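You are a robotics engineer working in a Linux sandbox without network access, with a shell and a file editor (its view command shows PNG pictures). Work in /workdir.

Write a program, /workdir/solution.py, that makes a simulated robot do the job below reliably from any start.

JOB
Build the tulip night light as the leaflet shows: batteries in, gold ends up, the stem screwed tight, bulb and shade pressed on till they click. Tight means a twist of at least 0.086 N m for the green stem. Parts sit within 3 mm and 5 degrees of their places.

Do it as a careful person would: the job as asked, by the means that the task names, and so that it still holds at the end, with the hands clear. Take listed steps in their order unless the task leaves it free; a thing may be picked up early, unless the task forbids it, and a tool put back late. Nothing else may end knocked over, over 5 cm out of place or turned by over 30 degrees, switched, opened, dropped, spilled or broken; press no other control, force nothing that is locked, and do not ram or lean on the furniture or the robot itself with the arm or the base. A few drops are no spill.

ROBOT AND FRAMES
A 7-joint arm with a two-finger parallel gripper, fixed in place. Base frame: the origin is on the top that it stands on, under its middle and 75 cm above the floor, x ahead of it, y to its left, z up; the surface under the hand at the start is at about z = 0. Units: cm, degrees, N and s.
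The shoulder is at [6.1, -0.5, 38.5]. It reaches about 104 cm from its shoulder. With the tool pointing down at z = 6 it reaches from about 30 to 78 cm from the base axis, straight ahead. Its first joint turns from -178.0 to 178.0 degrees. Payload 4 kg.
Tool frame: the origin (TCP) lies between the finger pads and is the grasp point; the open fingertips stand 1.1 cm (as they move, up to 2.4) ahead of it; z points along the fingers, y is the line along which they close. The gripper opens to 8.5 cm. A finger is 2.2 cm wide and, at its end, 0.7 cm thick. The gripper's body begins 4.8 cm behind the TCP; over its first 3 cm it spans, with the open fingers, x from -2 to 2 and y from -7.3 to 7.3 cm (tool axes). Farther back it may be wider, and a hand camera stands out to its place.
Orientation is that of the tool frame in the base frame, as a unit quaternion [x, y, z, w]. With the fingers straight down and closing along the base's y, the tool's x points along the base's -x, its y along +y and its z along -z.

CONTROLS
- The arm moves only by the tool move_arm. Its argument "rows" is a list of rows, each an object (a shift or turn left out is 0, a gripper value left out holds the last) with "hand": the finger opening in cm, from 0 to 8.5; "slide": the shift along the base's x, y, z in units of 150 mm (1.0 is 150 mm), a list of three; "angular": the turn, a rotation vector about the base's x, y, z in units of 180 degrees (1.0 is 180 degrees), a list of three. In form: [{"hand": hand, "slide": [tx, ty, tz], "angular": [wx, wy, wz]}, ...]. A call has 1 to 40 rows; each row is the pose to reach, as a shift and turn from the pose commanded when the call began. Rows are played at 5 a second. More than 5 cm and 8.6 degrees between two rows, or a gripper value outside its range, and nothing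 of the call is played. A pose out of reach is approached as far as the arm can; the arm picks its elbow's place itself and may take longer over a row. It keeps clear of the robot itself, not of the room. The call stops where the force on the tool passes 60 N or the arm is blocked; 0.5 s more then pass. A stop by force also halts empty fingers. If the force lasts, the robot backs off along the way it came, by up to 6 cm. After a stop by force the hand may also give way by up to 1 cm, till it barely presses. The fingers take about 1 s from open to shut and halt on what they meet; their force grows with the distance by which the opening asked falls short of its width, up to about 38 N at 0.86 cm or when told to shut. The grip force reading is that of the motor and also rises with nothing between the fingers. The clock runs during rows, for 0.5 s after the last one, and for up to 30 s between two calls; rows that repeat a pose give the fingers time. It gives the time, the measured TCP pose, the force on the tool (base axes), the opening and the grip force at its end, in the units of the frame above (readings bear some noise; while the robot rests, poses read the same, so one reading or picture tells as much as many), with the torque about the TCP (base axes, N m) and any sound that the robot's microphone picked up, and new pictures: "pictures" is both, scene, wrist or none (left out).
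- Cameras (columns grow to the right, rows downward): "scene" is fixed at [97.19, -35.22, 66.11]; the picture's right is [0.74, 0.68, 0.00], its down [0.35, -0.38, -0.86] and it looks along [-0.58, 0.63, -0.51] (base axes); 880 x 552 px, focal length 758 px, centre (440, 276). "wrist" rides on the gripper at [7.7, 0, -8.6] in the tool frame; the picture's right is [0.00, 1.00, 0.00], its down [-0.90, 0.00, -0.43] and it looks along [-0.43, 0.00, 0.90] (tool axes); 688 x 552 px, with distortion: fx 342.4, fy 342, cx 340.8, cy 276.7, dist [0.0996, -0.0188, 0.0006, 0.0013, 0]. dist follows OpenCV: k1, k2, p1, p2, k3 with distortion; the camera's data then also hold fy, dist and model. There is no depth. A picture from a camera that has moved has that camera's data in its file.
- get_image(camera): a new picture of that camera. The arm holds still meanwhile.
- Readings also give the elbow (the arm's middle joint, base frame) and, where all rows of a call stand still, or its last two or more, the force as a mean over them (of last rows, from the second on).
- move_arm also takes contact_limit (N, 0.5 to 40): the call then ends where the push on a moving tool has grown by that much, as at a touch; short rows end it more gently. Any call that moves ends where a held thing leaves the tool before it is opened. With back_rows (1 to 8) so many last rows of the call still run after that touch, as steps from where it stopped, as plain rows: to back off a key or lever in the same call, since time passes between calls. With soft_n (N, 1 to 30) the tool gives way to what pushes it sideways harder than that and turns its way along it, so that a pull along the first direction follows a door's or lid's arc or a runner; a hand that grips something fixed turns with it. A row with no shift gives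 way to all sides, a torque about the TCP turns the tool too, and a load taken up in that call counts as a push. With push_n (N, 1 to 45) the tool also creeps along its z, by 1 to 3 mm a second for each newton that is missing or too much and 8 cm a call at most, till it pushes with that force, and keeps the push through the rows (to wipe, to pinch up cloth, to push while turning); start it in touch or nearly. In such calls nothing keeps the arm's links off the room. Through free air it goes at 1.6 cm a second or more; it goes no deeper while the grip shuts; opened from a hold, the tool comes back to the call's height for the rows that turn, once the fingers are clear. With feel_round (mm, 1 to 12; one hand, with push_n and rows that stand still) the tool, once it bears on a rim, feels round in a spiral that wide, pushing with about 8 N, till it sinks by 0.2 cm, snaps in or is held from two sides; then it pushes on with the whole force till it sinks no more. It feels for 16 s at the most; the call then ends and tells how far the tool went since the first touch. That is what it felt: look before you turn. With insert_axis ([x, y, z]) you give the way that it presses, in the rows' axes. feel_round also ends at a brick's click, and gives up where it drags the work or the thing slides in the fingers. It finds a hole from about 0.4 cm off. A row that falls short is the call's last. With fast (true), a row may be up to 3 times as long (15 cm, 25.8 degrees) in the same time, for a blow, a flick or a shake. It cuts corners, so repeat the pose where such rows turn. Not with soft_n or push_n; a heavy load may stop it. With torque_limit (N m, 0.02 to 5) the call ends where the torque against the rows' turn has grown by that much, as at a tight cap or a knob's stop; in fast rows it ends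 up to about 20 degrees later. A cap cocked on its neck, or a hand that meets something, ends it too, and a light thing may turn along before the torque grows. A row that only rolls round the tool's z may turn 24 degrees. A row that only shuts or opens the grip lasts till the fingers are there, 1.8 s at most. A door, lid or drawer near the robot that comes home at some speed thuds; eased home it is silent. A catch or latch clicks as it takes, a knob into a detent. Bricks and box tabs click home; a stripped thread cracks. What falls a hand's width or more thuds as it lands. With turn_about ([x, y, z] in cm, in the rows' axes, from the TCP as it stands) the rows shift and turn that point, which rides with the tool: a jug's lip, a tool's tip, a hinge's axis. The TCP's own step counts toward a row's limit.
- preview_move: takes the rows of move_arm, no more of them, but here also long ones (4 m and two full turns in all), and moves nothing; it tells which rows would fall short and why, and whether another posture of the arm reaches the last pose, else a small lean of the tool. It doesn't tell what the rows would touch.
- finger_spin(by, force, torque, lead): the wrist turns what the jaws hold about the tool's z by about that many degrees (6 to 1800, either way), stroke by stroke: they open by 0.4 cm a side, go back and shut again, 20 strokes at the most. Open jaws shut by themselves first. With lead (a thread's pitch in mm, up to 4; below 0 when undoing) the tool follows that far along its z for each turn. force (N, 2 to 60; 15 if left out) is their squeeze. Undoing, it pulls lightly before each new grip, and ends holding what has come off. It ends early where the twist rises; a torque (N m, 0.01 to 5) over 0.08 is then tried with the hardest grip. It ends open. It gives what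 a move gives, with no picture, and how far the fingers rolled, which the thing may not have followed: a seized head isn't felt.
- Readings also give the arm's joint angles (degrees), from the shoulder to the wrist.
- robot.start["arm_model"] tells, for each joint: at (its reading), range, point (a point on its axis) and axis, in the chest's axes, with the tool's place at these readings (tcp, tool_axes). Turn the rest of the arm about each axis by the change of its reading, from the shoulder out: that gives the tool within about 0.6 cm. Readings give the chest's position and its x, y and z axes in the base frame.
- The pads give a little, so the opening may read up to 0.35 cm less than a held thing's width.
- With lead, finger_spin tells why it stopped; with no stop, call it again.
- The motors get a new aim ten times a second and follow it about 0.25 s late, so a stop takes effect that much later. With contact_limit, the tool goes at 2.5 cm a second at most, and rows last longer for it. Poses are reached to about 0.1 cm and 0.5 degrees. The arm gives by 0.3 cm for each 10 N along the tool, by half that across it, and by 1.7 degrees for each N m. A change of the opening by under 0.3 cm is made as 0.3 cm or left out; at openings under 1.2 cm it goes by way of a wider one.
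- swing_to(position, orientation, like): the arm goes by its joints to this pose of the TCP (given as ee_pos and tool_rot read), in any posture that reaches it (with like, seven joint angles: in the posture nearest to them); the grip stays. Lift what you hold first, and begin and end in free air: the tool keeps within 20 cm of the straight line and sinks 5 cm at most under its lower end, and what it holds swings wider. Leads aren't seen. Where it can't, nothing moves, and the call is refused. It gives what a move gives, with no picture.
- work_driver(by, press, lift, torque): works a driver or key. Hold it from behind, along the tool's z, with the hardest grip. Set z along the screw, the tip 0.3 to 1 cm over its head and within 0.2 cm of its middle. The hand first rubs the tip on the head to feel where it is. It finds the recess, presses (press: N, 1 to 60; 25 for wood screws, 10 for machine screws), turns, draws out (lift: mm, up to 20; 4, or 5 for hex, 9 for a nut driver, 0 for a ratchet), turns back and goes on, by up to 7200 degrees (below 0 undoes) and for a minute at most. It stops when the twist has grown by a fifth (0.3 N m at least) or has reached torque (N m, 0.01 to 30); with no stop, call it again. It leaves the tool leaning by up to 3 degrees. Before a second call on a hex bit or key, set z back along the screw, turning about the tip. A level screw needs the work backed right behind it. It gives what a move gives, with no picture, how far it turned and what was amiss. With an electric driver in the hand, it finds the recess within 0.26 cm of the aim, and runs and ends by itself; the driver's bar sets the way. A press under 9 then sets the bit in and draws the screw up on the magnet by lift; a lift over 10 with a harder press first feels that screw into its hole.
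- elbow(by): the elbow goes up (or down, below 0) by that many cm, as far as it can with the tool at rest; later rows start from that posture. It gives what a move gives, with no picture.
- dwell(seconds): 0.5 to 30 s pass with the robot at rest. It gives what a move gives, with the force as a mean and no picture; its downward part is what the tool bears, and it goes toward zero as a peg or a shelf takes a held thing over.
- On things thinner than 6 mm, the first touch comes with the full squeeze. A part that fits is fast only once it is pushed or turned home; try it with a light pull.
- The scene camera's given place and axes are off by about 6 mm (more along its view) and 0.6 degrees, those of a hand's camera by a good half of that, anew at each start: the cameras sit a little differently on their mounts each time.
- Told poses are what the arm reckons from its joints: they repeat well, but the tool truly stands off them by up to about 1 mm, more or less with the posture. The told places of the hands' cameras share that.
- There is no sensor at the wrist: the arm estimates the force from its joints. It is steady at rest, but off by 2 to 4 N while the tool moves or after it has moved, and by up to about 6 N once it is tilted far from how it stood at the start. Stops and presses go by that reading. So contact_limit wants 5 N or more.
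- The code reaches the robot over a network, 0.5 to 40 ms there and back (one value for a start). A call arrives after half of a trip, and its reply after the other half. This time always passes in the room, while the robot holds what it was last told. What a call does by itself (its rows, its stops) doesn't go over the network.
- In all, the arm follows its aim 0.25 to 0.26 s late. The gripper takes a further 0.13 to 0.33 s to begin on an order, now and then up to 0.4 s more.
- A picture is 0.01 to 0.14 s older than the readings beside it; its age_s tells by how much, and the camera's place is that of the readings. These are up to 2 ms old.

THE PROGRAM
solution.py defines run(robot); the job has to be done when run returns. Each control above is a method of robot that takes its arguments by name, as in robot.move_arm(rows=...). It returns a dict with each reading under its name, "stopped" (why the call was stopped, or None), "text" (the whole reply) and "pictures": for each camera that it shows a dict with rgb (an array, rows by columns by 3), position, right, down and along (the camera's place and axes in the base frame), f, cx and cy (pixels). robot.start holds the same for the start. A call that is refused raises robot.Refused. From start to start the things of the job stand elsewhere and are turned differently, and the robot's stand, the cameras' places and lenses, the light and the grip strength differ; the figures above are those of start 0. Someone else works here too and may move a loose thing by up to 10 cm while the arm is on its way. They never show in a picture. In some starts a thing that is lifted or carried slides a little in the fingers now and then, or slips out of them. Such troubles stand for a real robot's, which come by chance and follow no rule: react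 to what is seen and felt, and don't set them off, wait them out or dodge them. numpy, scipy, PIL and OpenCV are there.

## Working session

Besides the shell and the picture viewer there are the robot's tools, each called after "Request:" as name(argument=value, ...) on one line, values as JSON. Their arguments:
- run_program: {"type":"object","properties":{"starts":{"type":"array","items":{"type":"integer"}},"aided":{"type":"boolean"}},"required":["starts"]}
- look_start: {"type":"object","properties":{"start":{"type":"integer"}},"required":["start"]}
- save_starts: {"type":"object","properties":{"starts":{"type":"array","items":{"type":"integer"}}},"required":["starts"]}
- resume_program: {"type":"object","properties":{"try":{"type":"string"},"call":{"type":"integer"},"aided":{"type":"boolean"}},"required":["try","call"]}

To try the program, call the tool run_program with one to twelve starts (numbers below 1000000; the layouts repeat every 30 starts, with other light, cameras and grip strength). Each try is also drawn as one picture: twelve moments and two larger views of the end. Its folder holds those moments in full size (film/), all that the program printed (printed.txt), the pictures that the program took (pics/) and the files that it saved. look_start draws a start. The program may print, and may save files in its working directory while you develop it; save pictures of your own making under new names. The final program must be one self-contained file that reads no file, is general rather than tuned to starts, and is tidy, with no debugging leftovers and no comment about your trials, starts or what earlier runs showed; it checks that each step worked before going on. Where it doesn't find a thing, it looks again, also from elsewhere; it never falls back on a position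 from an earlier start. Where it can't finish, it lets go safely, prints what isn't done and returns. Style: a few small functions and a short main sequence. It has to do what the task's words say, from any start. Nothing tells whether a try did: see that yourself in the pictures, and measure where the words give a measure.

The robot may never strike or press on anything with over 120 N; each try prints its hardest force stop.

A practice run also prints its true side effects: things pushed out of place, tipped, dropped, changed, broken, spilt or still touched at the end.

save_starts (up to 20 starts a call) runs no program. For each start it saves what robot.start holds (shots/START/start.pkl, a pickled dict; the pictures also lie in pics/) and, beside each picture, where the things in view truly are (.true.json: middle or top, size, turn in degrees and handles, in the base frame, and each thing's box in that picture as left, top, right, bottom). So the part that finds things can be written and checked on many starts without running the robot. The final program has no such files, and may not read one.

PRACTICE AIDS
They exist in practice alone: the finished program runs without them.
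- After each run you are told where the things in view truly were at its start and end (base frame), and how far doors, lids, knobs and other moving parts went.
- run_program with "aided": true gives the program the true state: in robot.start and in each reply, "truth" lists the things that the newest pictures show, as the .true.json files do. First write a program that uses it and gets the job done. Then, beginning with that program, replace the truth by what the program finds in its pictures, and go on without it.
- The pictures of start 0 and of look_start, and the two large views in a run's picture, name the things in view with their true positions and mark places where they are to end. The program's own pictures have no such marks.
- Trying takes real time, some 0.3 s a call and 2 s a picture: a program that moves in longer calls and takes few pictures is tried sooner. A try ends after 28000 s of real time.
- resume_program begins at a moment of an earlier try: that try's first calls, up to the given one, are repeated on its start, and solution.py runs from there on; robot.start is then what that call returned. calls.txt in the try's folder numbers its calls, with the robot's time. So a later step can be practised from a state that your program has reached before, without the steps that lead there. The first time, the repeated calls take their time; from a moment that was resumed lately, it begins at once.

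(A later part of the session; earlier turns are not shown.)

```bash
cd /workdir && cat src/40_fit.py src/50_bench.py
```

```text
# ---------------------------------------------------------------- fitting shapes to pictures

Sight = namedtuple("Sight", "view free")  # a view and the pixels in which nothing hides the thing looked for
FIXED = 0.001  # as slack: no room to move


def draw(thing, view, margin):
    """The thing's pieces from far to near, a small picture of their numbers, and that picture's corner."""
    eye = moved(inverse(thing.pose), view.pose[:3, 3])
    pieces = sorted(thing.pieces, key=lambda piece: -norm(piece[1].mean(0) - eye))
    pieces = [(colour, points, view.project(moved(thing.pose, points))) for colour, points in pieces]
    pixels = np.vstack([pixels for _, _, pixels in pieces])
    low = np.clip(pixels.min(0) - margin, 0, view.size - 1).astype(int)
    high = np.clip(pixels.max(0) + margin, low + 1, view.size).astype(int)
    numbers = np.zeros((high - low)[::-1], np.uint8)
    for number, (_, _, pixels) in enumerate(pieces, 1):
        paint(numbers, pixels - low, number)
    return pieces, numbers, low


def overlap(thing, sights, proof=0):
    """How well the pictures' colours fill the thing's outline, and end there: from 0 to 1.

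    It is marked down where the thing's telling colours show in less than the share given as proof."""
    counts = {colour: np.zeros(3) for colour, _ in thing.pieces if colour}
    for view, free in sights:
        margin = int(1.2 * view.focal[0] / norm(view.pose[:3, 3] - thing.pose[:3, 3])) + 1
        pieces, numbers, (x, y) = draw(thing, view, margin)
        window = np.s_[y:y + numbers.shape[0], x:x + numbers.shape[1]]
        plain = (cv2.morphologyEx(numbers, cv2.MORPH_GRADIENT, np.ones((3, 3))) == 0) & free[window]
        around = (cv2.dilate(numbers, np.ones((2 * margin + 1,) * 2)) > 0) & (numbers == 0) & plain
        for colour, count in counts.items():
            drawn = np.array([False] + [piece[0] == colour for piece in pieces])[numbers] & plain
            match = view.match(colour)[window]
            count += match[drawn].sum(), drawn.sum(), 0 if colour in COMMON else match[around].sum()
    shared, drawn, stray = np.array(list(counts.values())).T
    telling = [colour not in COMMON for colour in counts]
    shown = min(1, shared[telling].sum() / (drawn[telling].sum() + 10) / proof) if proof else 1
    return shown * np.sum(shared / (drawn + stray + 3) * drawn ** 0.3) / (np.sum(drawn ** 0.3) + 1e-6)


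def outline(thing, sight):
    """Evenly spaced visible points on the thing's outline, with their outward normals and colours."""
    view, free = sight
    pieces, numbers, corner = draw(thing, view, 4)
    colours = np.array([""] + [piece[0] for piece in pieces])
    for number, (colour, points, pixels) in enumerate(pieces, 1):
        hull = cv2.convexHull(pixels.astype(np.float32), returnPoints=False)[:, 0]
        hull = np.r_[hull, hull[0]]
        run = np.r_[0, np.cumsum(norm(np.diff(pixels[hull], axis=0)))]
        places = np.linspace(0, run[-1], int(np.clip(run[-1] / 3, 12, 80)), endpoint=False)
        spots = np.column_stack([np.interp(places, run, column) for column in points[hull].T])
        middles = view.project(moved(thing.pose, spots))
        normals = (np.roll(middles, -1, 0) - np.roll(middles, 1, 0))[:, ::-1] * [1, -1]
        normals /= norm(normals)[:, None] + 1e-9
        inner, outer = (sample(numbers, middles - corner + way * normals, cv2.INTER_NEAREST) for way in (-1.5, 2.5))
        visible = (inner == number) & (outer < number) & (colours[outer] != colour)
        for way in (-2, 2):
            visible &= sample(free.view(np.uint8), middles + way * normals, cv2.INTER_NEAREST) > 0
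        if colour and visible.any():
            yield colour, spots[visible], middles[visible], normals[visible]


def edges(thing, sight, reach):
    """For points on the outline: the edge found across it within reach (pixels), and how clear that edge is."""
    found = [np.zeros((0, 8))]
    steps = np.arange(-reach - 3, reach + 3.1, 0.5)
    for colour, spots, middles, normals in outline(thing, sight):
        lines = middles[:, None] + normals[:, None] * steps[:, None]
        sideways = normals[:, None, ::-1] * [1, -1]
        rgb = sum(sample(sight.view.rgb, lines + way * sideways) for way in (-1, 0, 1)) / 3
        match = sample(sight.view.match(colour), lines)
        slope = norm(rgb[:, 4:] - rgb[:, :-4])
        before, peak, after = slope[:, 3:-5], slope[:, 4:-4], slope[:, 5:-3]
        change = (0.15 + match[:, 1:-11]) * (1.2 - (0.3 if colour in COMMON else 1) * match[:, 11:-1])
        clear = (peak >= before) & (peak >= after) & (peak > 0.025)
        clarity = clear * change * peak / (peak + 0.1)
        best = np.arange(len(spots)), np.argmax(clarity * np.exp(-0.5 * (steps[6:-6] / reach) ** 2), axis=1)
        bend = before[best] - 2 * peak[best] + after[best] - 1e-9
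        offsets = steps[6:-6][best[1]] + np.clip(0.25 * (before[best] - after[best]) / bend, -0.25, 0.25)
        found.append(np.c_[spots, normals, middles + normals * offsets[:, None], clarity[best]])
    return np.vstack(found)


def misfit(thing, sights, found):
    return np.concatenate([np.sum((sight.view.project(moved(thing.pose, rows[:, :3])) - rows[:, 5:7]) * rows[:, 3:5], 1)
                           for sight, rows in zip(sights, found)])


def nudge(numbers):
    return shift(numbers[:3]) @ turn(numbers[3:])


def fit(thing, sights, slack, axes=np.eye(4), reaches=(9, 5, 3, 2)):
    """Move the thing till its outline lies on the pictures' edges; gives the share of the outline that does.

    Slack is how far it may be off: three shifts and three turns in these axes, and six more for the camera's mount."""
    camera = sights[-1].view.camera
    start, mount, slack = thing.pose, camera.mount, np.array(slack, float)
    frame = pose(thing.middle(), axes[:3, :3])

    def residuals(numbers):
        thing.pose = frame @ nudge((numbers * slack)[:6]) @ inverse(frame) @ start
        if len(slack) > 6:
            camera.mount = mount @ nudge((numbers * slack)[6:])
        return misfit(thing, sights, found)

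    numbers, unit = np.zeros(len(slack)), np.eye(len(slack))
    for reach in reaches:
        found = [edges(thing, sight, reach) for sight in sights]
        clarity = np.concatenate([rows[:, 7] for rows in found])
        errors = residuals(numbers)
        slopes = np.column_stack([(residuals(numbers + 0.01 * step) - errors) / 0.01 for step in unit])
        step = np.zeros(len(slack))
        for _ in range(6):
            weights = clarity / (1 + ((errors + slopes @ step) / (0.3 * reach)) ** 2) / (0.35 * reach) ** 2
            step = -np.linalg.solve(slopes.T * weights @ slopes + unit, slopes.T * weights @ errors + numbers)
        numbers += step
        errors = residuals(numbers)
    if thing.is_round():
        thing.pose = pose(thing.pose[:3, 3], (turn_onto(start[:3, 2], thing.pose[:3, 2]) @ start)[:3, :3])
    return np.sum(ramp(clarity, 0.05, 0.25) * np.exp(-(errors / 1.2) ** 2)) / (len(errors) + 10)


def patches(sight, colour, height):
    """Pixels at the middles of the patches of a colour, and halfway between neighbouring patches."""
    view, free = sight
    _, _, stats, middles = cv2.connectedComponentsWithStats(((view.match(colour) > 0.5) & free).view(np.uint8))
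    scales = view.focal[0] / norm(view.on_level(middles, height) - view.pose[:3, 3])
    kept = [n for n in np.argsort(-stats[:, 4]) if n and 0.3 < stats[n, 4] / scales[n] ** 2 < 150][:50]
    return [(middles[a] + middles[b]) / 2 for a, b in itertools.combinations_with_replacement(kept, 2)
            if norm(middles[a] - middles[b]) < 5.5 * scales[a]]


# ---------------------------------------------------------------- the table and what is on it

SEEN = 0.5  # the overlap from which a thing counts as seen
LOOSE, FLAT = (1, 1, 0.3, 3, 3, 10), (0.5, 0.5, FIXED, FIXED, FIXED, 5)  # slack of a thing on the table
TROLLEY = np.array([-41, -4.5, 0])  # from the mat, as near as the corner of the trolley on its left may be
FLOOR = 11.5  # hand and load travel above this height, clear of any loose part


class Table:
    """The mat and the things on and around it."""

    def __init__(self, things):
        self.mat, self.things = np.eye(4), things

    def inside(self, points):
        """How far points are inside the mat's edge."""
        return np.min(MAT[:2] - np.abs(moved(inverse(self.mat), points)[..., :2]), axis=-1)

    def ground(self, points, margin=0.0):
        return MAT[2] * (self.inside(points) > -margin)

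    def height(self, points):
        """How far the lowest of these points is above the mat or the table."""
        return np.min(points[:, 2] - self.ground(points, 0.5))

    def in_area(self, point):
        behind = moved(inverse(self.mat), point)[1] - MAT[1]
        return self.inside(point) > -24 and behind < 4 and self.to_trolley(point[None]) > 3

    def known(self, *but):
        return [thing for thing in self.things if thing.pose is not None and thing not in but]

    def obstacles(self, *but):
        return np.vstack([[[0, 0, -100]]] + [thing.body() for thing in self.known(*but)])

    def to_trolley(self, points):
        beside = (moved(inverse(self.mat), points) - TROLLEY)[:, :2] * [1, -1]
        return np.min(norm(np.maximum(beside, 0)) + np.minimum(beside.max(1), 0))

    def to_furniture(self, points):
        """How far points stay from the wall, the leaflet that leans behind the mat, and the trolley."""
        _, y, z = moved(inverse(self.mat), points).T
        return min(0.88 * np.min(MAT[1] + 1.4 + 0.53 * z - y), 33 - y.max(), self.to_trolley(points) + 2)

    def sight(self, view, thing, distance=None):
        """The view, less the hand and what may be taken for the thing or stands nearer than it (or than a distance)."""
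        eye, bodies = view.pose[:3, 3], list(view.hand)
        distance = norm(thing.middle() - eye) if distance is None else distance
        for other in self.known(thing):
            for colour, points in other.pieces:
                if colour in thing.colours() or norm(moved(other.pose, points.mean(0)) - eye) < distance:
                    bodies.append(moved(other.pose, points))
        hidden = np.zeros(view.size[::-1], np.uint8)
        for body in bodies:
            if view.depth(body).max() > 1:
                paint(hidden, view.project(body), 1)
        return Sight(view, cv2.dilate(hidden, np.ones((5, 5), np.uint8)) == 0)

    def guesses(self, thing, sights, attitudes, aloft):
        """Poses in these attitudes that put the thing on a patch of one of its colours."""
        lift, others = -moved(attitudes[0], thing.points())[:, 2].min(), cKDTree(self.obstacles(thing))
        for sight, colour in itertools.product(sights, thing.colours()[:2]):
            middle = np.vstack([points for own, points in thing.pieces if own == colour]).mean(0)
            height = lift + moved(attitudes[0], middle)[2]
            for pixel in patches(sight, colour, height):
                ground = self.ground(sight.view.on_level(pixel[None], height)[0])
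                for level in np.arange(2, 21, 1.5) if aloft else [ground]:
                    place = sight.view.on_level(pixel[None], height + level)[0]
                    if others.query(place - height * Z)[0] < 2 if aloft else self.in_area(place):
                        yield from (shift(place - moved(attitude, middle)) @ attitude for attitude in attitudes)

    def search(self, thing, views, aloft=False):
        """Look for a thing standing or lying on the table, or aloft on another; gives by how much the best fit wins."""
        if thing.pose is not None:
            thing.lost, thing.pose = thing.middle(), None
        sights, fits = [self.sight(view, thing, 0 if aloft else math.inf) for view in views], []
        least = 0.45 if thing.kind == "pot" else 0.3  # the bare table has the pot's colour, only edges tell them apart
        for attitudes in thing.attitudes():
            guesses, tried = [], []
            for thing.pose in self.guesses(thing, sights, attitudes, aloft):
                guesses.append((overlap(thing, sights, 0.7), thing.pose))
            for score, thing.pose in sorted(guesses, key=lambda pair: -pair[0]):
                if score < 0.1 or len(tried) > 11:
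                    break
                if sum(norm(thing.middle() - middle) < 2 for middle in tried) < 3:
                    tried.append(thing.middle())
                    support = fit(thing, sights, (1, 1, 1, 15, 15, 15) if aloft else (1, 1, 0.25, 4, 4, 15))
                    score = overlap(thing, sights, 0.6)
                    fits += [(score * support, thing.pose)] if score > SEEN and support > least else []
        fits.sort(key=lambda pair: -pair[0])
        thing.pose, thing.sights = fits[0][1] if fits else None, sights
        rivals = [score for score, other in fits if angle_between(other[:3, 2], thing.pose[:3, 2]) > 30]
        return fits[0][0] - max(rivals, default=0) if fits else 0

    def refine(self, thing):
        """Fit a thing to its latest sights; one that rests flat on the mat or the table is set there exactly."""
        support = fit(thing, thing.sights, LOOSE, reaches=(12, 6, 3, 2))
        loose, foot, inside = thing.pose, thing.pose[:3, 3], self.inside(thing.body())
        astride = inside.max() > -0.5 and (inside.min() < 0.5 if tilt(loose) > 12 else self.inside(foot) < 1)
        level = MAT[2] * (foot[2] > MAT[2] / 2) if astride else self.ground(foot)
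        if tilt(loose) < (2.5 if astride else 12) and abs(foot[2] - level) < 1:
            thing.pose = shift(*foot[:2], level) @ turn(Z, heading(loose[:3, 0]))
            fit(thing, thing.sights, FLAT, reaches=(4, 2))
            thing.yaw = heading(thing.pose[:3, 0])
        elif not astride and self.height(thing.body()) < 1:
            fits, middle = [(0.8 * support * overlap(thing, thing.sights), loose)], thing.middle()
            for rest in (norm(rest) for rest in RESTS.get(thing.kind, []) if abs(norm(rest) - tilt(loose)) < 25):
                thing.pose = about(middle, tipping(loose, rest)) @ loose
                thing.pose = shift(0, 0, -self.height(thing.body())) @ thing.pose
                fits.append((fit(thing, thing.sights, FLAT) * overlap(thing, thing.sights), thing.pose))
            thing.pose = max(fits, key=lambda pair: pair[0])[1]

    def update(self, thing, view):
        """Take a new view of a thing into account; False if it isn't where it was."""
        before, sight = thing.pose, self.sight(view, thing)
        thing.sights = thing.sights[-2:] + [sight]
        self.refine(thing)
        if overlap(thing, [sight]) > SEEN + 0.1 and norm(thing.pose[:3, 3] - before[:3, 3]) < 1.5:
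            return True
        self.search(thing, [view])
        return False

    def review(self, view, *but):
        """Search a view for the things that are missing, and for those that should show in it and don't."""
        for thing in (thing for thing in self.things if thing not in but):
            before, missing = thing.pose, thing.pose is None
            if not missing:
                sight = self.sight(view, thing)
                showing = sample(sight.free.view(np.uint8), view.project(thing.body()), cv2.INTER_NEAREST).mean()
                missing = showing > 0.7 and overlap(thing, [sight]) < SEEN / 2
            if missing:
                self.search(thing, [view])
                thing.pose = before if thing.pose is None else thing.pose
```

```bash
cd /workdir && cat src/60_hand.py src/70_handling.py
```

```text
# ---------------------------------------------------------------- looking and moving over the table

BACK = shift(0, 0, -6)  # from a grip to where the hand hovers before and after it


def clearance(tool, opening, obstacles, load=None):
    """The least distance, up to 3, from the hand and its load (points in the tool frame) to any obstacle point."""
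    local = moved(inverse(tool), obstacles)
    local = local[np.abs(local[:, :2]).max(1) < 13]
    if not len(local):
        return 3.0
    boxes, folded = hand_boxes(opening), np.c_[local[:, 0], np.abs(local[:, 1]), local[:, 2]]
    room = norm(np.maximum(np.maximum(boxes[:, :1] - folded, folded - boxes[:, 1:]), 0)).min()
    return min(3.0, room, 3.0 if load is None else cKDTree(local).query(load, distance_upper_bound=3)[0].min())


def hand_points(tool, opening, load=None):
    points = box_corners(hand_boxes(opening)).reshape(-1, 3)
    return moved(tool, points if load is None else np.vstack([points, load]))


class Worker:
    """The arm with its camera at the table. Grasp and width are those of the held thing, in the tool frame."""

    def __init__(self, robot, things):
        self.robot, self.arm, self.camera = robot, Arm(robot), Camera()
        self.eye = inverse(self.arm.tool) @ told_pose(robot.start["pictures"]["wrist"])
        self.table, self.held, self.grasp, self.width = Table(things), None, None, None
        self.locate_mat([View(robot.start["pictures"]["scene"], Camera())])

    def locate_mat(self, views):
        self.table.mat = find_mat(views, self.arm.shoulder)
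        self.arm.shunned = moved(self.table.mat, TROLLEY)

    def load(self):
        return moved(self.grasp, self.held.points()) if self.held else None

    def crowding(self, tools, opening, obstacles, load=None, least=0.3):
        """A cost for how near arm, hand and load come to things and furniture; infinite if nearer than least."""
        room = min(clearance(tool, opening, obstacles, load) for tool in tools)
        hand, links = np.vstack([hand_points(tool, opening) for tool in tools]), self.arm.links(tools[0])
        room = min(room, norm(links[:, None] - obstacles).min() - LINK_RADIUS)
        gap = min(self.table.to_furniture(hand) + 0.5 - 1.6 * least, self.table.to_furniture(links) + 2 - LINK_RADIUS)
        if room < least or gap < 0 or self.table.height(hand) < 0.08:
            return math.inf
        return 4 * ramp(room, 2.5, 0) ** 2 + 10 * ramp(gap, 6, 0) ** 2

    def go(self, goal, opening=None):
        """Travel to a pose, straight if it is near, else by way of the lowest safe height."""
        arm, load, obstacles = self.arm, self.load(), self.table.obstacles(self.held)
        before, after = arm.width, arm.width if opening is None else opening
        least = min(2.5, clearance(arm.aim, before, obstacles, load), clearance(goal, after, obstacles, load)) - 0.3

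        def free(path, width):
            return all(clearance(tool, width, obstacles, load) >= least for tool in path)

        up = over = arm.aim
        near = rows_between(arm.aim, goal, 5) < 2.5 and abs(arm.posture(goal)[2] - arm.state["joint angles"][2]) < 15
        if not (near and free(straight(arm.aim, goal, 1), max(before, after))):
            for height in np.arange(FLOOR + 2, 46, 1.5):
                up, over = arm.raised(arm.aim, height), arm.raised(goal, height)
                sweep = arm.sweep(up, over)
                if (min(hand_points(tool, before, load)[:, 2].min() for tool in sweep) > FLOOR
                        and free(straight(arm.aim, up, 1) + sweep, before) and free(straight(over, goal, 1), after)):
                    break
            else:
                raise Trouble("no free way was found")
        self.must(rows_between(arm.aim, up, 1) < 0.02 or arm.line(up))
        self.must(over is up or arm.swing(over))
        if abs(after - before) > 0.3:
            arm.grip(after)
        self.must(rows_between(arm.aim, goal, 1) < 0.02 or arm.line(goal))

    def must(self, arrived):
        if not arrived:
            raise Trouble(f"the arm stopped on its way: {self.arm.state['stopped']}")

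    def look(self):
        picture = self.robot.get_image(camera="wrist")["pictures"]["wrist"]
        tool = told_pose(picture) @ inverse(self.eye)
        if self.held:
            self.held.pose = tool @ self.grasp
        return View(picture, self.camera, moved(tool, box_corners(hand_boxes(self.arm.width)[:4])))

    def viewpoint(self, target, distance, slant, earlier=(), thing=None):
        """A pose from which the camera sees a point at about this slant, and unlike the earlier views."""
        bearing, options = heading(target - self.arm.shoulder), []
        for lean, roll, pitch in itertools.product((-20, 0, 20, 40, 55), range(-120, 121, 30), (-15, 0, 15)):
            tool = turn(Z, bearing) @ turn(Y, -lean) @ DOWN @ turn(Z, roll) @ turn(Y, pitch)
            eye = tool @ self.eye
            tool = shift(target - distance * eye[:3, 2] - eye[:3, 3]) @ tool
            alike = sum(ramp(norm(turn_vector(inverse(view.told) @ eye)), 90, 0) for view in earlier)
            options.append((self.arm.strain(tool) + 6 * alike + ((angle_between(eye[:3, 2], -Z) - slant) / 15) ** 2
                            + (abs(lean) + abs(pitch)) / 40 + rows_between(self.arm.aim, tool, 4) / 12, tool))
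        obstacles, others = self.table.obstacles(self.held), self.table.obstacles(self.held, thing)

        def surcharge(tool):
            local = moved(inverse(tool @ self.eye), others)
            blocked = np.any((norm(local[:, :2]) < 2.5) & (local[:, 2] > 0) & (local[:, 2] < distance - 2))
            low = ramp(hand_points(tool, 8.5, self.load())[:, 2].min(), FLOOR, 0)
            return self.crowding([tool], 8.5, obstacles, self.load(), least=2.5) + 4 * blocked + 40 * low

        tool = cheapest(options, surcharge)[1]
        if tool is None:
            raise Trouble("a place can't be looked at")
        return tool

    def look_at(self, target, distance, slant=25, earlier=(), thing=None):
        self.go(self.viewpoint(target, distance, slant, earlier, thing), None if self.held else 8.5)
        return self.look()

    def find(self, thing):
        """Look round till a thing is found: first where it was last, then all over the table."""
        places = [moved(self.table.mat, [x, y, 0]) for x, y in ((-15, 2), (15, 2), (30, -18), (0, -22), (-25, -15))]
        views = []
        for place in ([] if thing.lost is None else [[*thing.lost[:2], 2]] * 2) + places:
            views.append(self.look_at(np.array(place), 40, earlier=views[-1:]))
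            self.table.search(thing, views[-1:])
            if thing.pose is None and len(views) > 1:
                self.table.search(thing, views[-2:], aloft=True)
            if thing.pose is not None:
                return
        raise Trouble(f"the {thing.kind} was not found")

    def inspect(self, thing):
        """Look closely at a thing, from more sides while it is unclear how it lies."""
        views = []
        for _ in range(5):
            if thing.pose is None:
                self.find(thing)
                views = []
            views.append(self.look_at(thing.middle(), 26, 33, views, thing))
            latest = [sight.view for sight in thing.sights[-2:]] + views[-1:]
            for aloft in (False, True)[:len(latest)]:
                lead = self.table.search(thing, latest, aloft)
                if thing.pose is not None and min(overlap(thing, [sight]) for sight in thing.sights[-2:]) > SEEN:
                    break
            else:
                lead = min(self.table.search(thing, views[-1:]), 0)
            if lead > 0.08 or thing.pose is not None and len(views) > 2:
                return self.table.refine(thing)
        raise Trouble(f"the {thing.kind} can't be seen clearly")

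    def check(self, thing):
        """Look whether a thing is still in its place; note also how the held one sits and which others have moved."""
        view = self.look()
        if self.held:
            self.check_grasp(view)
        stayed = self.table.update(thing, view)
        self.table.review(view, thing, self.held)
        return stayed

    def check_grasp(self, view):
        """See whether the held thing has slid down in the fingers, swung between them or left them."""
        thing, tool, fits = self.held, view.told @ inverse(self.eye), []
        sights, pads = [self.table.sight(view, thing)], moved(tool, Z)
        level = turn(Z, heading(tool[:3, 1]) - 90)
        for drop, swing in itertools.product((0, 0.6, 1.3), (0, -12, 12, -25, 25, -45, 45)):
            thing.pose = shift(0, 0, -drop) @ about(pads, turn(tool[:3, 1], swing)) @ tool @ self.grasp
            support = fit(thing, sights, (0.04, FIXED, 0.4, FIXED, 2 if swing else FIXED, FIXED), axes=level)
            fits.append((support * overlap(thing, sights) - 0.03 * drop - 0.3 * bool(swing), thing.pose))
        thing.pose = max(fits, key=lambda pair: pair[0])[1]
        if self.arm.width < self.width - 0.8 or self.arm.width < 0.8 and overlap(thing, sights) < SEEN / 2:
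            self.held, thing.pose, thing.lost = None, None, pads
            raise Trouble(f"the {thing.kind} slipped out of the fingers")
        self.grasp = inverse(tool) @ thing.pose

    def let_go(self, opening=None):
        """Open the fingers and draw the hand back along itself."""
        if self.held:
            self.held.pose, self.held.sights, self.held = self.arm.tool @ self.grasp, [], None
        self.arm.grip(opening or min(8.5, self.arm.width + 1.6))
        self.arm.line(self.arm.aim @ BACK)
        self.arm.berth = BERTH


# ---------------------------------------------------------------- taking things and setting them down

LEAN = 66  # the most that the fingers lean from straight down near the table
Grip = namedtuple("Grip", "tool site width opening mounts")


def lean(tool):
    return angle_between(tool[:3, 2], -Z)


def effort(arm, tool):
    return arm.strain(tool) + arm.strain(tool @ BACK)


def landings(thing, tool, width):
    """The attitudes in which a thing held like this can be set down; the nearer to standing, the cheaper."""
    now = tilt(thing.pose)
    goals = [0, min(now, RIGHTING.get(thing.kind, 0))] + [norm(rest) for rest in RESTS.get(thing.kind, [])]
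    changes = [np.eye(4)]
    if now > 160:
        changes += [turn(tool[:3, 1], way * (now - goal)) for goal in goals for way in (-1, 1)]
    elif now < 12 or abs(tool[:3, 1] @ thing.pose[:3, 2]) < 0.2:
        changes += [tipping(thing.pose, goal) for goal in goals[:None if thing.is_round() else 2] if goal < now]
    for change in changes:
        rest = pose(rotation=(change @ thing.pose)[:3, :3])
        rest[2, 3] = -moved(rest, thing.points())[:, 2].min()
        hand = rest @ inverse(thing.pose) @ tool
        fall, stands = max(0, 0.15 - hand_points(hand, width)[:, 2].min()), tilt(rest) < goals[1] + 1
        if lean(hand) < LEAN and fall < (0.1 if stands and thing.kind not in RIGHTING else 0.8):
            cost = tilt(rest) / 9 if stands else 10 + tilt(rest) / 30
            yield cost + 3 * fall + (lean(hand) / 45) ** 2, shift(0, 0, fall) @ rest


def grips(table, thing, skew=0):
    """The grips in which the pads get enough of a thing and the hand clears it and its support, each with a cost."""
    body = thing.body()
    floor = 0.15 + ramp(table.height(body), 1, 1.5) * table.height(body)
    for rank, hold in enumerate(HOLDS[thing.kind]):
        site = thing.pose @ hold.site
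        for spin, pitch, spare in itertools.product(range(0, 360, hold.step), range(-170, 181, 10), (0, 0.4)):
            square = site @ turn(Z, spin) @ turn(Y, pitch) @ shift(0, 0, hold.depth - finger_tip(hold.width))
            if lean(square) > LEAN or abs(square[2, 1]) > 0.6:
                continue
            tool = about(site[:3, 3], turn(Z, skew)) @ square
            rise = shift(0, 0, spare + max(0, floor - table.height(hand_points(tool, hold.width))))
            tool, (across, _, along) = rise @ tool, moved(inverse(rise @ tool), site[:3, 3])
            bite = min(finger_tip(hold.width) - along, 1.1 - abs(across))
            if bite < 0.2 or clearance(rise @ square, hold.width + 0.4, body) < 0.05:
                continue
            mounts = rank == pitch == spare == skew == 0 and tilt(thing.pose) < 12
            cost = rank + (lean(tool) / 45) ** 2 + (tool[2, 1] / 0.3) ** 2 + 3 * ramp(bite, 1, 0) + abs(skew) / 10
            if not mounts:
                cost += 8 + min([cost for cost, _ in landings(thing, tool, hold.width)], default=math.inf)
            for play, extra in ((2.4 + abs(skew) / 12, 0), (1.2, 1.5)):
                yield cost + extra, Grip(tool, site, hold.width, min(8.5, hold.width + play), mounts)


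def choose_grip(worker, thing):
    """A grip from which a thing can be mounted, else one to bring it nearer to that."""
    arm, body, obstacles = worker.arm, thing.body(), worker.table.obstacles(thing)

    def surcharge(grip):
        way = [grip.tool, *straight(grip.tool, grip.tool @ BACK, 1.5)]
        if min(clearance(tool, grip.opening, body) for tool in way) < 0.2:
            return math.inf
        return worker.crowding(way, grip.opening, obstacles)

    for skews in ([0], [-20, 20, -40, 40], [-60, 60, 90]):
        options = [(cost + effort(arm, grip.tool) + rows_between(arm.aim, grip.tool, 4) / 20, grip)
                   for skew in skews for cost, grip in grips(worker.table, thing, skew)]
        grip = cheapest(options, surcharge)[1]
        if grip:
            return grip
    raise Trouble(f"the {thing.kind} can't be gripped where it is")


def grab(worker, thing):
    """Shut the fingers on a thing; gives whether it can be mounted from this grip."""
    arm = worker.arm
    for _ in range(4):
        worker.inspect(thing)
        grip, seen = choose_grip(worker, thing), thing.pose
        worker.go(grip.tool @ BACK, grip.opening)
        if worker.check(thing):
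            break
    else:
        raise Trouble(f"the {thing.kind} doesn't stay where it is")
    goal = thing.pose @ inverse(seen) @ grip.tool
    worker.must(arm.line(goal, 1.5, contact_limit=8) or norm((arm.tool - goal)[:3, 3]) < 0.4)
    arm.grip(0)
    if not -0.7 < arm.width - grip.width < (0.5 if grip.mounts else 1.3):
        worker.let_go(grip.opening)
        raise Trouble(f"the fingers missed the {thing.kind}")
    grasp = inverse(arm.tool) @ thing.pose
    site = grasp @ inverse(seen) @ grip.site
    worker.held, worker.grasp, worker.width = thing, shift(0, -site[1, 3], 0) @ grasp, arm.width
    return grip.mounts


def lift(worker):
    """Lift the held thing till it is clear of the others, and look how it sits in the fingers."""
    others = cKDTree(worker.table.obstacles(worker.held))
    tools = [shift(0, 0, height) @ worker.arm.aim for height in range(4, 13)]
    clear = next((tool for tool in tools if others.query(moved(tool, worker.load()))[0].min() > 1.2), tools[-1])
    worker.must(worker.arm.line(clear, 1.5))
    worker.check_grasp(worker.look())


def awkwardness(worker, kind, foot):
    """How awkward it is for the arm to work from straight above on a thing that stands here."""
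    radial = shift(*foot[:2], 0) @ turn(Z, heading(foot - worker.arm.shoulder))
    places = ((-3, 6), (3, 16), (0, 32)) if kind == "pot" else ((0, 4), (0, 11))
    return max(worker.arm.strain(radial @ shift(out, 0, height) @ DOWN) for out, height in places)


def spots(worker, thing):
    """Places on the mat with room round them and in easy reach, each with a cost."""
    table, radius, options, chosen = worker.table, norm(thing.points()[:, :2]).max(), [], []
    others = cKDTree(table.obstacles(thing)[:, :2])
    for x, y in itertools.product(np.arange(-24, 24.1, 1.5), np.arange(-15, 12.1, 1.5)):
        spot = moved(table.mat, [x, y, MAT[2]])
        reach, way = norm((spot - worker.arm.shoulder)[:2]), norm((spot - thing.middle())[:2])
        if table.inside(spot) > max(radius + 1, 4) and awkwardness(worker, thing.kind, spot) < 1.5:
            options.append((((reach - 48) / 14) ** 2 + 12 * ramp(others.query(spot[:2])[0] - radius, 8, 0) ** 2
                            + way / (2 if thing.kind == "pot" else 30), spot))
    for cost, spot in sorted(options, key=lambda pair: pair[0]):
        if all(norm(spot - other) > 2.5 for _, other in chosen):
            chosen.append((cost, spot))
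    return chosen[:16]


def choose_landing(worker):
    """The tool's pose for setting the held thing down on the mat so that it is easy to go on with."""
    arm, table, thing = worker.arm, worker.table, worker.held
    obstacles, opening, places = table.obstacles(thing), min(8.5, worker.width + 1.6), spots(worker, thing)
    middle = shift(moved(table.mat, MAT[2] * Z))

    def surcharge(motion):
        tool = motion @ landed @ inverse(worker.grasp)
        onward = [(cost + effort(arm, motion @ grip.tool), (motion @ grip.tool, grip.opening)) for cost, grip in later]
        return (worker.crowding([tool, tool @ BACK, shift(0, 0, 3) @ tool], opening, obstacles, worker.load())
                + cheapest(onward, lambda grip: worker.crowding([grip[0], grip[0] @ BACK], grip[1], obstacles))[0])

    for _, rest in sorted(landings(thing, thing.pose @ inverse(worker.grasp), worker.width), key=lambda pair: pair[0]):
        landed = middle @ shift(*-moved(rest, thing.points()).mean(0)[:2], 0) @ rest
        resting = landed if tilt(rest) > 30 else middle @ tipping(rest, 0) @ pose(rotation=rest[:3, :3])
        later = sorted(grips(table, Thing(thing.kind).at(resting)), key=lambda pair: pair[0])
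        later = [(cost - later[0][0], grip) for cost, grip in later[:30] if cost < later[0][0] + 4]
        options = []
        for (cost, spot), yaw in itertools.product(places, range(-180, 180, 20)):
            motion = shift(spot) @ turn(Z, yaw) @ inverse(middle)
            cost += effort(arm, motion @ landed @ inverse(worker.grasp)) + abs(yaw) / (4 if thing.kind == "pot" else 200)
            options.append((cost, motion))
        motion = cheapest(options, surcharge)[1]
        if motion is not None:
            return motion @ landed @ inverse(worker.grasp)
    raise Trouble(f"there is no room to set the {thing.kind} down")


def lower(worker):
    """Lower the held thing till it rests, and let it go."""
    arm = worker.arm
    low = worker.table.height(hand_points(arm.aim, worker.width, worker.load()))
    if arm.line(shift(0, 0, 0.6 - low) @ arm.aim, 1, contact_limit=8):
        arm.line(shift(0, 0, -0.6) @ arm.aim, 0.15, contact_limit=6)
    worker.let_go()


def set_down(worker):
    worker.go(shift(0, 0, 3) @ choose_landing(worker))
    worker.check_grasp(worker.look())
    lower(worker)
```

```bash
cd /workdir && cat src/80_steps.py src/90_main.py; cat dev/m4.py; cat dev/build.sh; cat dev/lg.sh
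```

```text
# ---------------------------------------------------------------- the steps of the leaflet

def screw(worker, lamp):
    """Turn the stem down by quarter turns, each from right over the post, till a second try finds it tight as well."""
    arm, tight = worker.arm, False
    above = shift(*lamp.pose[:2, 3], arm.tool[2, 3]) @ turn(Z, heading(arm.tool[:3, 0])) @ DOWN
    for _ in range(32):
        arm.grip(worker.width + 1.2)
        arm.aim = arm.tool
        worker.must(arm.line(above))
        was_tight, tight = tight, not arm.call("finger_spin", by=90, force=15, torque=0.12, lead=4)
        if tight and "twist" not in arm.state["stopped"]:
            raise Trouble(f"screwing stopped: {arm.state['stopped']}")
        if tight and was_tight and abs(arm.state["fingers rolled"]) < 20:
            return
    raise Trouble("the stem doesn't get tight")


def press(worker, _):
    """Push harder step by step till the part clicks home, then ease off."""
    arm = worker.arm
    for force in (12, 17, 21, 24, 27, 30, 30):
        if "snap" not in arm.heard:
            arm.call("move_arm", rows=[{}] * 8, push_n=force)
    arm.call("move_arm", rows=[{}] * 6, push_n=2)
    if "snap" not in arm.heard:
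        raise Trouble("no click was heard")


# Heights of the part's foot above the pot's: where it meets the lamp, from where it is in, how far it is lowered
# and where it ends. Then its place across the pot, the colours that it covers, and how it is made fast.
class Step(namedtuple("Step", "kind entry inside lowered seat x covers fasten")):
    def uncovered(self, pieces):
        return [piece for piece in pieces if piece[0] not in self.covers]


STEPS = [
    Step("battery", POT_TOP, 3.6, 2.5, 1.9, HOLE_OFFSET, ["blue"], None),
    Step("battery", POT_TOP, 3.6, 2.5, 1.9, -HOLE_OFFSET, ["blue"], None),
    Step("cover", 9.7, 5.7, 5.2, 5.2, 0, ["gold", "hole", "dark"], None),
    Step("stem", 9.7, 9.4, 8.9, 8.6, 0, [], screw),
    Step("ring", 18.6, 12.0, 10.4, 10.4, 0, [], None),
    Step("bulb", 18.6, 18.25, 17.6, 17.6, 0, ["gold"], press),
    Step("shade", 20.6, 18.8, 18.1, 18.1, 0, ["yellow", "dark"], press),
]


def on_lamp(worker, lamp, step, height, spin):
    """The tool's pose that holds the part in line with its seat, at a height."""
    return lamp.pose @ shift(step.x, 0, height) @ turn(Z, spin) @ inverse(worker.grasp)


def choose_spin(worker, lamp, step):
    """How to turn the held part about its axis so that the hand has room at the lamp."""
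    arm, body, others, options = worker.arm, lamp.body(), worker.table.obstacles(worker.held, lamp), []
    for spin in range(0, 360, 15):
        low, high = (on_lamp(worker, lamp, step, height, spin) for height in (step.inside - 0.4, step.entry + 5))
        cost = arm.strain(low) + arm.strain(high) + 20 * ramp(clearance(low, worker.width, body), 0.6, 0)
        cost += abs(arm.posture(low)[6] - 30) / 10 if step.fasten is screw else 0
        cost += 5 if spin % 180 and not worker.held.is_round() else 0
        options.append((cost, (spin, low)))
    best = cheapest(options, lambda option: worker.crowding([option[1]], worker.width + 1.6, others))[1]
    if best is None:
        raise Trouble(f"the {step.kind} can't be brought to the lamp")
    return best[0]


def line_up(worker, lamp, step):
    """Bring the held part just over its seat, looking from aside and then in line; gives its spin."""
    worker.arm.berth = BERTH + 6 * (step.fasten is screw)  # each stroke of the wrist swings the elbow to the left
    for _ in range(4):
        spin = choose_spin(worker, lamp, step)
        aside = on_lamp(worker, lamp, step, step.entry + 5.5, spin) @ shift(-4, 0, 0)
        worker.go(worker.arm.raised(aside, 0))
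        if worker.check(lamp):
            worker.go(on_lamp(worker, lamp, step, step.entry + 1.5, spin))
            if worker.check(lamp):
                return spin
        worker.inspect(lamp)
    raise Trouble("the lamp doesn't stay where it is")


def insert(worker, lamp, step):
    """Lower the held part onto its seat; where it bears on a rim, feel for the way in, else line it up anew."""
    arm = worker.arm

    def height():
        return (inverse(lamp.pose) @ arm.tool @ worker.grasp)[2, 3]

    for _ in range(2):
        spin = line_up(worker, lamp, step)
        axis = worker.grasp[:3, 2]
        if step.fasten and (angle_between(axis, -Z) > 5 or norm(np.cross(worker.grasp[:3, 3], axis)) > 0.35):
            raise Trouble(f"the {step.kind} sits askew in the fingers")
        depth = next((height for height in np.arange(step.lowered, step.inside, 0.1)
                      if clearance(on_lamp(worker, lamp, step, height, spin), worker.width, lamp.body()) > 0.2),
                     step.inside - 0.1)
        worker.must(arm.line(on_lamp(worker, lamp, step, step.entry + 0.8, spin), 0.5))
        arm.aim = arm.tool
        for goal in (step.entry + 0.3, depth):
            arm.line(on_lamp(worker, lamp, step, goal, spin), 0.25, contact_limit=6)
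        if height() > step.inside:
            arm.call("move_arm", rows=[{}] * 4, push_n=9, feel_round=4)
        if arm.width < worker.width - 0.8:
            worker.check_grasp(worker.look())
        if height() < step.inside:
            return
        arm.line(shift(0, 0, step.entry + 1.5 - height()) @ arm.aim, 1)
    raise Trouble(f"the {step.kind} doesn't go in")


def may_be_on(worker, lamp, part):
    """Whether a part was let go or lost above the lamp."""
    if worker.held or part.pose is not None and worker.table.height(part.body()) < 1:
        return False
    place = part.lost if part.pose is None else part.middle()
    return place is not None and norm((place - lamp.pose[:3, 3])[:2]) < 8


def seat_gap(worker, lamp, part, step):
    """Look how far a part is off its seat; infinite if it leans or isn't there."""
    table, views, before = worker.table, [], (lamp.pieces, part.pieces)
    seat, gap = shift(step.x, 0, step.seat), math.inf
    lamp.pieces, part.pieces = map(step.uncovered, before)
    try:
        while len(views) < 3 and gap > 0.3:
            views.append(worker.look_at(part.at(lamp.pose @ seat).middle(), 28, 35, views, lamp))
            lamp.sights, part.sights = ([table.sight(view, thing) for view in views] for thing in (lamp, part))
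            table.refine(lamp)
            guesses = [lamp.pose @ seat @ attitude for attitude in part.attitudes()[0]]
            part.pose = max(guesses, key=lambda guess: overlap(part.at(guess), part.sights))
            fit(part, part.sights, (0.12, 0.12, 0.6, 2, 2, 6))
            seen, off = overlap(part, part.sights) > SEEN, inverse(lamp.pose @ seat) @ part.pose
            gap = norm(off[:3, 3]) if seen and tilt(off) < 5 else math.inf
    finally:
        lamp.pieces, part.pieces = before
    if not seen:
        part.pose, part.lost = None, part.middle()
    return gap


def join(table, lamp, part, step):
    """Count a mounted part to the lamp from now on."""
    seat = shift(step.x, 0, step.seat) @ turn(Z, heading((inverse(lamp.pose) @ part.pose)[:3, 0]))
    lamp.pieces = step.uncovered(lamp.pieces + [(colour, moved(seat, points)) for colour, points in part.pieces])
    table.things.remove(part)


def recover(worker):
    """Lift the hand clear and set down what it still holds."""
    try:
        worker.arm.line(worker.arm.raised(worker.arm.aim, min(worker.arm.aim[2, 3] + 3, 33)))
        if worker.held:
            worker.check_grasp(worker.look())
            set_down(worker)
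    except Trouble as trouble:
        print(trouble)


def put_on(worker, lamp, part, step, placed):
    """Bring a part to its seat, unless it is placed there, or else to a better place; gives whether it was made fast."""
    ready = not worker.held and grab(worker, part)
    worker.arm.heard = ""
    if not (ready and placed and step.fasten):
        lift(worker)
        if not ready:
            set_down(worker)
            return False
        insert(worker, lamp, step)
    try:
        if step.fasten:
            step.fasten(worker, lamp)
    finally:
        worker.let_go()
    return bool(step.fasten)


def mount(worker, lamp, step):
    """Do one step, trying anew till the part is seen in its place."""
    part, fast = next(thing for thing in worker.table.things if thing.kind == step.kind), False
    for _ in range(10):
        try:
            if lamp.pose is None:
                worker.inspect(lamp)
            gap = seat_gap(worker, lamp, part, step) if fast or may_be_on(worker, lamp, part) else math.inf
            if gap < 0.45 if fast else gap < 0.35 and not step.fasten:
                return join(worker.table, lamp, part, step)
            if fast:
                worker.inspect(lamp)
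            else:
                fast = put_on(worker, lamp, part, step, gap < 0.7)
        except Trouble as trouble:
            print(trouble)
            recover(worker)
    raise Trouble(f"the {step.kind} could not be mounted")


# ---------------------------------------------------------------- the job

MOUNT = (0.3, 0.3, 0.3, 0.4, 0.4, 0.4)  # slack of the hand's camera on its mount


def survey(worker, pot):
    """Find the mat and the things on the table, and learn from the pot how the hand's camera sits."""
    arm, table = worker.arm, worker.table
    places = [moved(table.mat, [x, 0, 0]) for x in (-12, 12)]
    away = np.clip(moved(inverse(table.mat), arm.aim[:3, 3]), (-5, -60, 0), (20, -10, 60))
    clear = arm.raised(pose(moved(table.mat, away), arm.aim[:3, :3]), 33)
    worker.must(arm.line(clear, 4) and arm.swing(worker.viewpoint(places[0], 50, 15)))
    views = [worker.look(), worker.look_at(places[1], 50, 15)]
    worker.locate_mat(views)
    for thing in table.things:
        table.search(thing, views)
    for _ in range(3):
        worker.inspect(pot)
        close = [pot.sights[-1].view]
        for distance, slant in ((24, 20), (30, 35), (24, 25)):
            close.append(worker.look_at(pot.middle(), distance, slant, close, pot))
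        sights = [table.sight(view, pot) for view in close]
        if all(overlap(pot, [sight]) > SEEN for sight in sights):
            break
    else:
        raise Trouble("the pot can't be seen clearly")
    pot.sights = sights[-3:]
    sights += [sight for sight in (table.sight(view, pot) for view in views) if overlap(pot, [sight]) > SEEN + 0.2]
    fit(pot, sights, LOOSE + MOUNT)
    table.refine(pot)
    if tilt(pot.pose) < 1:
        fit(pot, sights, FLAT + MOUNT, reaches=(4, 3, 2))
    table.review(close[-1], pot)


def is_handy(worker, thing):
    """Whether a thing stands upright and in easy reach, and the pot also well on the mat."""
    foot = thing.pose[:3, 3]
    return (tilt(thing.pose) < 12 and awkwardness(worker, thing.kind, foot) < 3
            and (thing.kind != "pot" or worker.table.inside(foot) > 3.5))


def lay_out(worker, thing):
    """Stand a thing up, fetch it nearer or move it onto the mat, as far as that is needed."""
    for _ in range(6):
        try:
            if not worker.held:
                if thing.pose is None or not is_handy(worker, thing):
                    worker.inspect(thing)
                if is_handy(worker, thing):
                    return
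                grab(worker, thing)
                lift(worker)
            set_down(worker)
            worker.inspect(thing)
        except Trouble as trouble:
            print(trouble)
            recover(worker)


def give_up(worker):
    """Let go of what the hand still holds, low over the table."""
    recover(worker)
    try:
        if worker.held:
            lower(worker)
    except Trouble as trouble:
        print(trouble)


def run(robot):
    lamp, parts, left = Thing("pot"), [Thing(step.kind) for step in STEPS], list(STEPS)
    worker = Worker(robot, [lamp, Thing("stand"), *parts])
    try:
        survey(worker, lamp)
        for thing in (lamp, *parts):
            lay_out(worker, thing)
        while left:
            mount(worker, lamp, left[0])
            left.pop(0)
        print("The night light is built.")
    except Trouble as trouble:
        give_up(worker)
        print(f"Stopped because {trouble}. Not mounted: {', '.join(step.kind for step in left)}.")

POSES={0: [53.02, -12.14, 31.15], 1: [23.5, -43.05, 27.55], 2: [47.65, 15.96, 32.01], 3: [45.23, 3.13, 35.98], 4: [50.08, 21.01, 35.31], 5: [56.04, -7.65, 31.65], 6: [52.76, -13.33, 31.63], 7: [30.83, -44.73, 26.47], 8: [43.55, 8.35, 37.48], 9: [46.68, 7.82, 36.98], 10: [35.86, -33.47, 29.6], 11: [54.15, 5.09, 29.5], 12: [43.65, 12.13, 27.71], 13: [55.17, 0.93, 28.94], 14: [44.85, -29.22, 33.41], 15: [53.85, 7.42, 29.08], 16: [52.41, 5.0, 29.11], 17: [45.36, -29.93, 36.13], 18: [55.43, -16.08, 27.87], 19: [24.29, -44.07, 27.54], 20: [45.49, 25.78, 28.9], 21: [21.82, 36.78, 27.13], 22: [26.72, -32.8, 34.99], 23: [47.43, 18.03, 32.24], 24: [49.78, -15.54, 36.4], 25: [45.29, 30.03, 35.4], 26: [25.09, -43.86, 32.27], 27: [54.35, -1.35, 29.76], 28: [53.9, 8.65, 31.27], 29: [31.95, -43.95, 32.54]}
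FAULTS={12:('battery','shift'),20:('stem','shift'),21:('battery','aside'),22:('cover','inline'),1:('stem','inline'),2:('ring','aside'),6:('bulb','inline'),5:('shade','aside'),7:('cover','aside'),10:('stem','aside'),28:('bulb','aside'),19:('battery','inline'),11:('shade','inline'),27:('ring','inline')}
_run2=run
def run(robot):
    global line_up
    lay=min(POSES,key=lambda s:norm(np.subtract(POSES[s],robot.start['ee_pos']))); kind,how=FAULTS[lay]; done=[]; print('FAULT',lay,kind,how)
    _line_up=line_up; _check=Worker.check; count=[0]
    def line_up(worker,lamp,step):
        count[0]=0; spin=_line_up(worker,lamp,step)
        if how=='shift' and step.kind==kind and not done:
            done.append(1); LOG('  FAULT shift')
            offs=[shift(moved(turn(Z,a),[9.5,0,0])) for a in range(0,360,30)]; T=cKDTree(worker.table.obstacles(lamp,worker.held)[:,:2])
            lamp.pose=max(offs,key=lambda o:min(T.query((o@lamp.pose)[:2,3])[0],2*worker.table.inside((o@lamp.pose)[:3,3])))@lamp.pose; lamp.sights=[]
            worker.go(on_lamp(worker,lamp,step,step.entry+1.5,spin))
        return spin
    def check(w,thing):
        if w.held and w.held.kind==kind and thing.kind=='pot' and not done and how!='shift':
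            count[0]+=1
            if count[0]==(1 if how=='aside' else 2):
                done.append(1); LOG('  FAULT slip'); w.arm.grip(w.arm.width+0.9); w.robot.dwell(seconds=0.5); w.arm.grip(0)
        return _check(w,thing)
    Worker.check=check
    _run2(robot)
#!/bin/bash
# build.sh [dev main file]: concatenates the parts into solution.py
cd /workdir
if [ -n "$1" ]; then cat src/*.py dev/proxy.py "$@" > solution.py; else cat src/*.py > solution.py; fi
python3 -m py_compile solution.py && wc -l solution.py
#!/bin/bash
# lg.sh run from to [width]: compact log between call numbers
awk -v a=$2 -v b=$3 '/^[0-9]+ /{n=$1} n>=a && n<=b' /workdir/runs/$1/log.txt | sed -e 's/mean force: \[[^]]*\]//; s/; the commanded pose.*//; s/  */ /g; s/'"'"'//g; s/move_arm/mv/; s/the force on the tool changed by as much as was asked/CONTACT/; s/contact_limit/cl/; s/\[[0-9.]*s\]//' | cut -c1-${4:-200}
```

```bash
cd /workdir && ls runs | tail -14; for s in 12; do grep -n FAULT runs/025_start$s/log.txt; done; n=$(grep -B3 'FAULT shift' runs/025_start12/log.txt | grep -oE '^[0-9]+' | tail -1); echo $n; dev/lg.sh 025_start12 $((n-2)) $((n+32)) 220
```

```text
024_start324
024_start327
024_start328
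024_start329
025_start1
025_start10
025_start12
025_start2
025_start20
025_start21
025_start22
025_start5
025_start6
025_start7
61:  FAULT shift

1 mv {rows: 9} t3 [ 42.49 -18.48 33.03] F [0.5, -0.8, 0.6] w8.53 q [-73, 39, -77, 98, 39, 76, 168] 
2 swing_to {} t10 [ 40.3 -17.91 31.07] F [3.0, -0.5, 0.7] w8.53 q [-49, 27, -36, 96, 19, 72, 50] 
3 swing_to {} t16 [ 41.99 -19.93 36.58] F [1.3, 1.5, 0.9] w8.53 q [-31, 17, -3, 94, 1, 69, -71] 
4 picture
5 swing_to {} t19 [ 51.7 -31.47 36.79] F [-0.5, 0.4, -0.6] w8.53 q [-37, 22, 0, 89, -7, 49, -40] 
6 picture
 >> search (pot [ 39.63 -20.87 5.67] tilt 1.7 ERR [-0.47 -0.47 0.17] true tilt 0 dyaw -0, lead 0.71, ov 0.80, 2, ) 
 >> search (stand [37.04 -5.55 1.34] tilt 1.4, lead 0.82, ov 0.94, 2, ) 
 >> search (battery [ 48.63 -24.34 3.15] tilt 1.0 ERR [-0.37 -0.44 0.05] true tilt 0, lead 0.65, ov 0.94, 2, ) 
 >> search (battery [ 44.09 -28.95 3.25] tilt 0.8 ERR [-0.41 -0.45 0.15] true tilt 0, lead 0.59, ov 0.93, 2, ) 
 >> search (cover [59.31 -3.6 2.09] tilt 0.9 ERR [-0.39 -0.3 -0.21] true tilt 0, lead 0.78, ov 0.96, 2, ) 
 >> search (stem [ 52.39 -21.89 5.54] tilt 0.2 ERR [-0.41 -0.39 -0.06] true tilt 0, lead 0.74, ov 0.98, 2, ) 
 >> search (ring [ 68.97 -34.42 3.48] tilt 0.7 ERR [-0.13 -0.42 -0.32] true tilt 0 dyaw 0, lead 0.82, ov 1.00, 2, ) 
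 >> search (bulb [ 58.28 -17.2 1.85] tilt 0.7 ERR [-0.32 -0.4 -0.25] true tilt 0, lead 0.38, ov 0.95, 2, ) 
 >> search (shade [ 65.95 -22.36 2.97] tilt 1.5 ERR [-0.25 -0.36 -0.33] true tilt 0, lead 0.15, ov 0.95, 2, ) 
7 swing_to {} t24 [ 41.34 -23.9 19.33] F [1.8, 0.1, -0.2] w8.53 q [-35, 32, -1, 108, 1, 40, -28] 
8 picture
 >> search (pot [ 39.63 -20.87 5.64] tilt 5.9 ERR [-0.47 -0.47 0.14] true tilt 0 dyaw -1, lead 0.49, ov 0.78, 3, ) 
 >> inspect (pot [ 39.96 -20.81 5.45] tilt 0.0 ERR [-0.14 -0.41 -0.05] true tilt 0 dyaw 0, ov 0.80) 
9 swing_to {} t31 [ 42.29 -19.52 17.37] F [0.9, 0.1, -0.9] w8.53 q [-29, 33, -1, 112, 1, 36, 56] 
10 picture
11 swing_to {} t38 [ 31.34 -25.56 20.75] F [0.7, -0.9, -0.4] w8.53 q [-56, 24, 2, 122, -28, 36, -70] 
12 picture
13 swing_to {} t48 [ 39.97 -18.18 17.38] F [1.3, -0.5, -1.4] w8.53 q [-30, 31, -2, 116, 2, 33, 115] 
14 picture
 >> survey (pot [ 40.01 -20.3 5.45] tilt 0.0 ERR [-0.09 0.1 -0.05] true tilt 0 dyaw -0, mount [-0.14 0.25 0.39] [-0.29 -0.26 0.1 ]) 
 >> lay_out 
 >> lay_out 
 >> lay_out 
 >> lay_out 
 >> lay_out 
 >> lay_out 
 >> lay_out 
 >> lay_out 
15 mv {rows: 4} t50 [ 48.6 -17.15 17.32] F [2.6, -0.1, -0.7] w8.53 q [-4, 36, 12, 108, 14, 34, 92] 
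16 picture
 >> search (battery [ 48.9 -23.78 3.23] tilt 0.4 ERR [-0.1 0.12 0.13] true tilt 0, lead 0.72, ov 0.95, 3, ) 
 >> inspect (battery [ 48.9 -23.85 3.1 ] tilt 0.0 ERR [-0.1 0.05 0. ] true tilt 0, ov 0.94) 
 >> choose_grip (battery, mounts, lean 0, w, 1.4, 3.8, [ 48.9 -23.85 5.83]) 
17 swing_to {} t56 [ 48.9 -23.84 13.5 ] F [-0.2, -0.2, 0.2] w8.53 q [-29, 44, 0, 97, 0, 39, 59] 
18 mv {rows: 2} t58 [ 48.9 -23.86 13.49] F [-0.3, 0.1, 0.3] w3.85 q [-29, 44, 0, 97, 0, 39, 59] 
19 mv {rows: 2} t58 [ 48.89 -23.8 11.88] F [1.0, 0.1, 0.9] w3.85 q [-29, 46, 0, 97, 1, 37, 59] 
20 picture
 >> update (True, battery [ 48.92 -23.79 3.1 ] tilt 0.0 ERR [-0.08 0.11 0. ] true tilt 0, ov 0.85) 
21 mv {rows: 6, cl: 8} t62 [ 48.86 -23.79 5.79] F [0.8, 0.6, 0.4] w3.85 q [-29, 53, 0, 98, 1, 30, 58] 
22 mv {rows: 2} t64 [ 48.9 -23.79 5.82] F [0.8, -0.6, -0.4] w1.40 q [-29, 53, 0, 98, 1, 30, 58] 
23 mv {rows: 4} t65 [ 48.9 -23.76 9.89] F [0.2, -1.4, -1.4] w1.40 q [-30, 48, -1, 98, 1, 34, 58] 
24 picture
 >> check_grasp (battery [ 48.86 -23.66 7.15] tilt 0.1 ERR [-0.14 0.14 -0.05] true tilt 1, ov 0.79, grasp [ 0.02 -0.01 5.23] axis [-0. 0. -1.]) 
25 mv {rows: 4} t67 [ 48.9 -23.77 17.99] F [0.4, -1.2, -0.5] w1.40 q [-30, 39, -1, 95, 1, 45, 58] 
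26 swing_to {} t70 [ 34.7 -17.28 17.96] F [0.3, 1.9, -1.2] w1.40 q [-30, 26, 1, 125, 0, 29, 3] 
27 mv {rows: 2} t71 [ 34.65 -17.31 16.53] F [0.7, -0.5, -1.6] w1.40 q [-31, 28, 1, 126, 0, 26, 3] 
28 picture
 >> check_grasp (battery [ 34.68 -17.23 13.8 ] tilt 0.0 ERR [-0.02 0.17 0. ] true tilt 1, ov 0.86, grasp [ 0.03 -0.01 5.21] axis [-0. 0. -1.]) 
 >> update (True, pot [ 40. -20.29 5.45] tilt 0.0 ERR [-0.1 0.11 -0.05] true tilt 0 dyaw -0, ov 0.82) 
29 mv {rows: 3} t73 [ 38.12 -19.22 12.46] F [0.5, -0.7, 0.7] w1.40 q [-30, 36, 1, 120, -1, 23, 3] 
30 picture
 >> check_grasp (battery [ 38.15 -19.14 9.78] tilt 0.1 ERR [-0.05 0.16 -0.02] true tilt 0, ov 0.81, grasp [ 0.03 -0.01 5.19] axis [-0. 0. -1.]) 
 >> update (True, pot [ 40. -20.3 5.45] tilt 0.0 ERR [-0.1 0.1 -0.05] true tilt 0 dyaw -0, ov 0.86) 
 >> search (battery [ 44.41 -28.31 3.12] tilt 0.5 ERR [-0.09 0.19 0.02] true tilt 0, lead 0.48, ov 0.75, 1, ) 
 FAULT shift
31 mv {rows: 5} t75 [ 46.37 -14.5 12.51] F [-0.2, 1.0, -0.4] w1.40 q [-18, 40, 2, 110, -3, 30, -6] 
32 mv {rows: 3} t76 [ 46.36 -14.51 11.8 ] F [1.0, -0.6, 0.0] w1.40 q [-18, 41, 2, 110, -3, 29, -6] 
```

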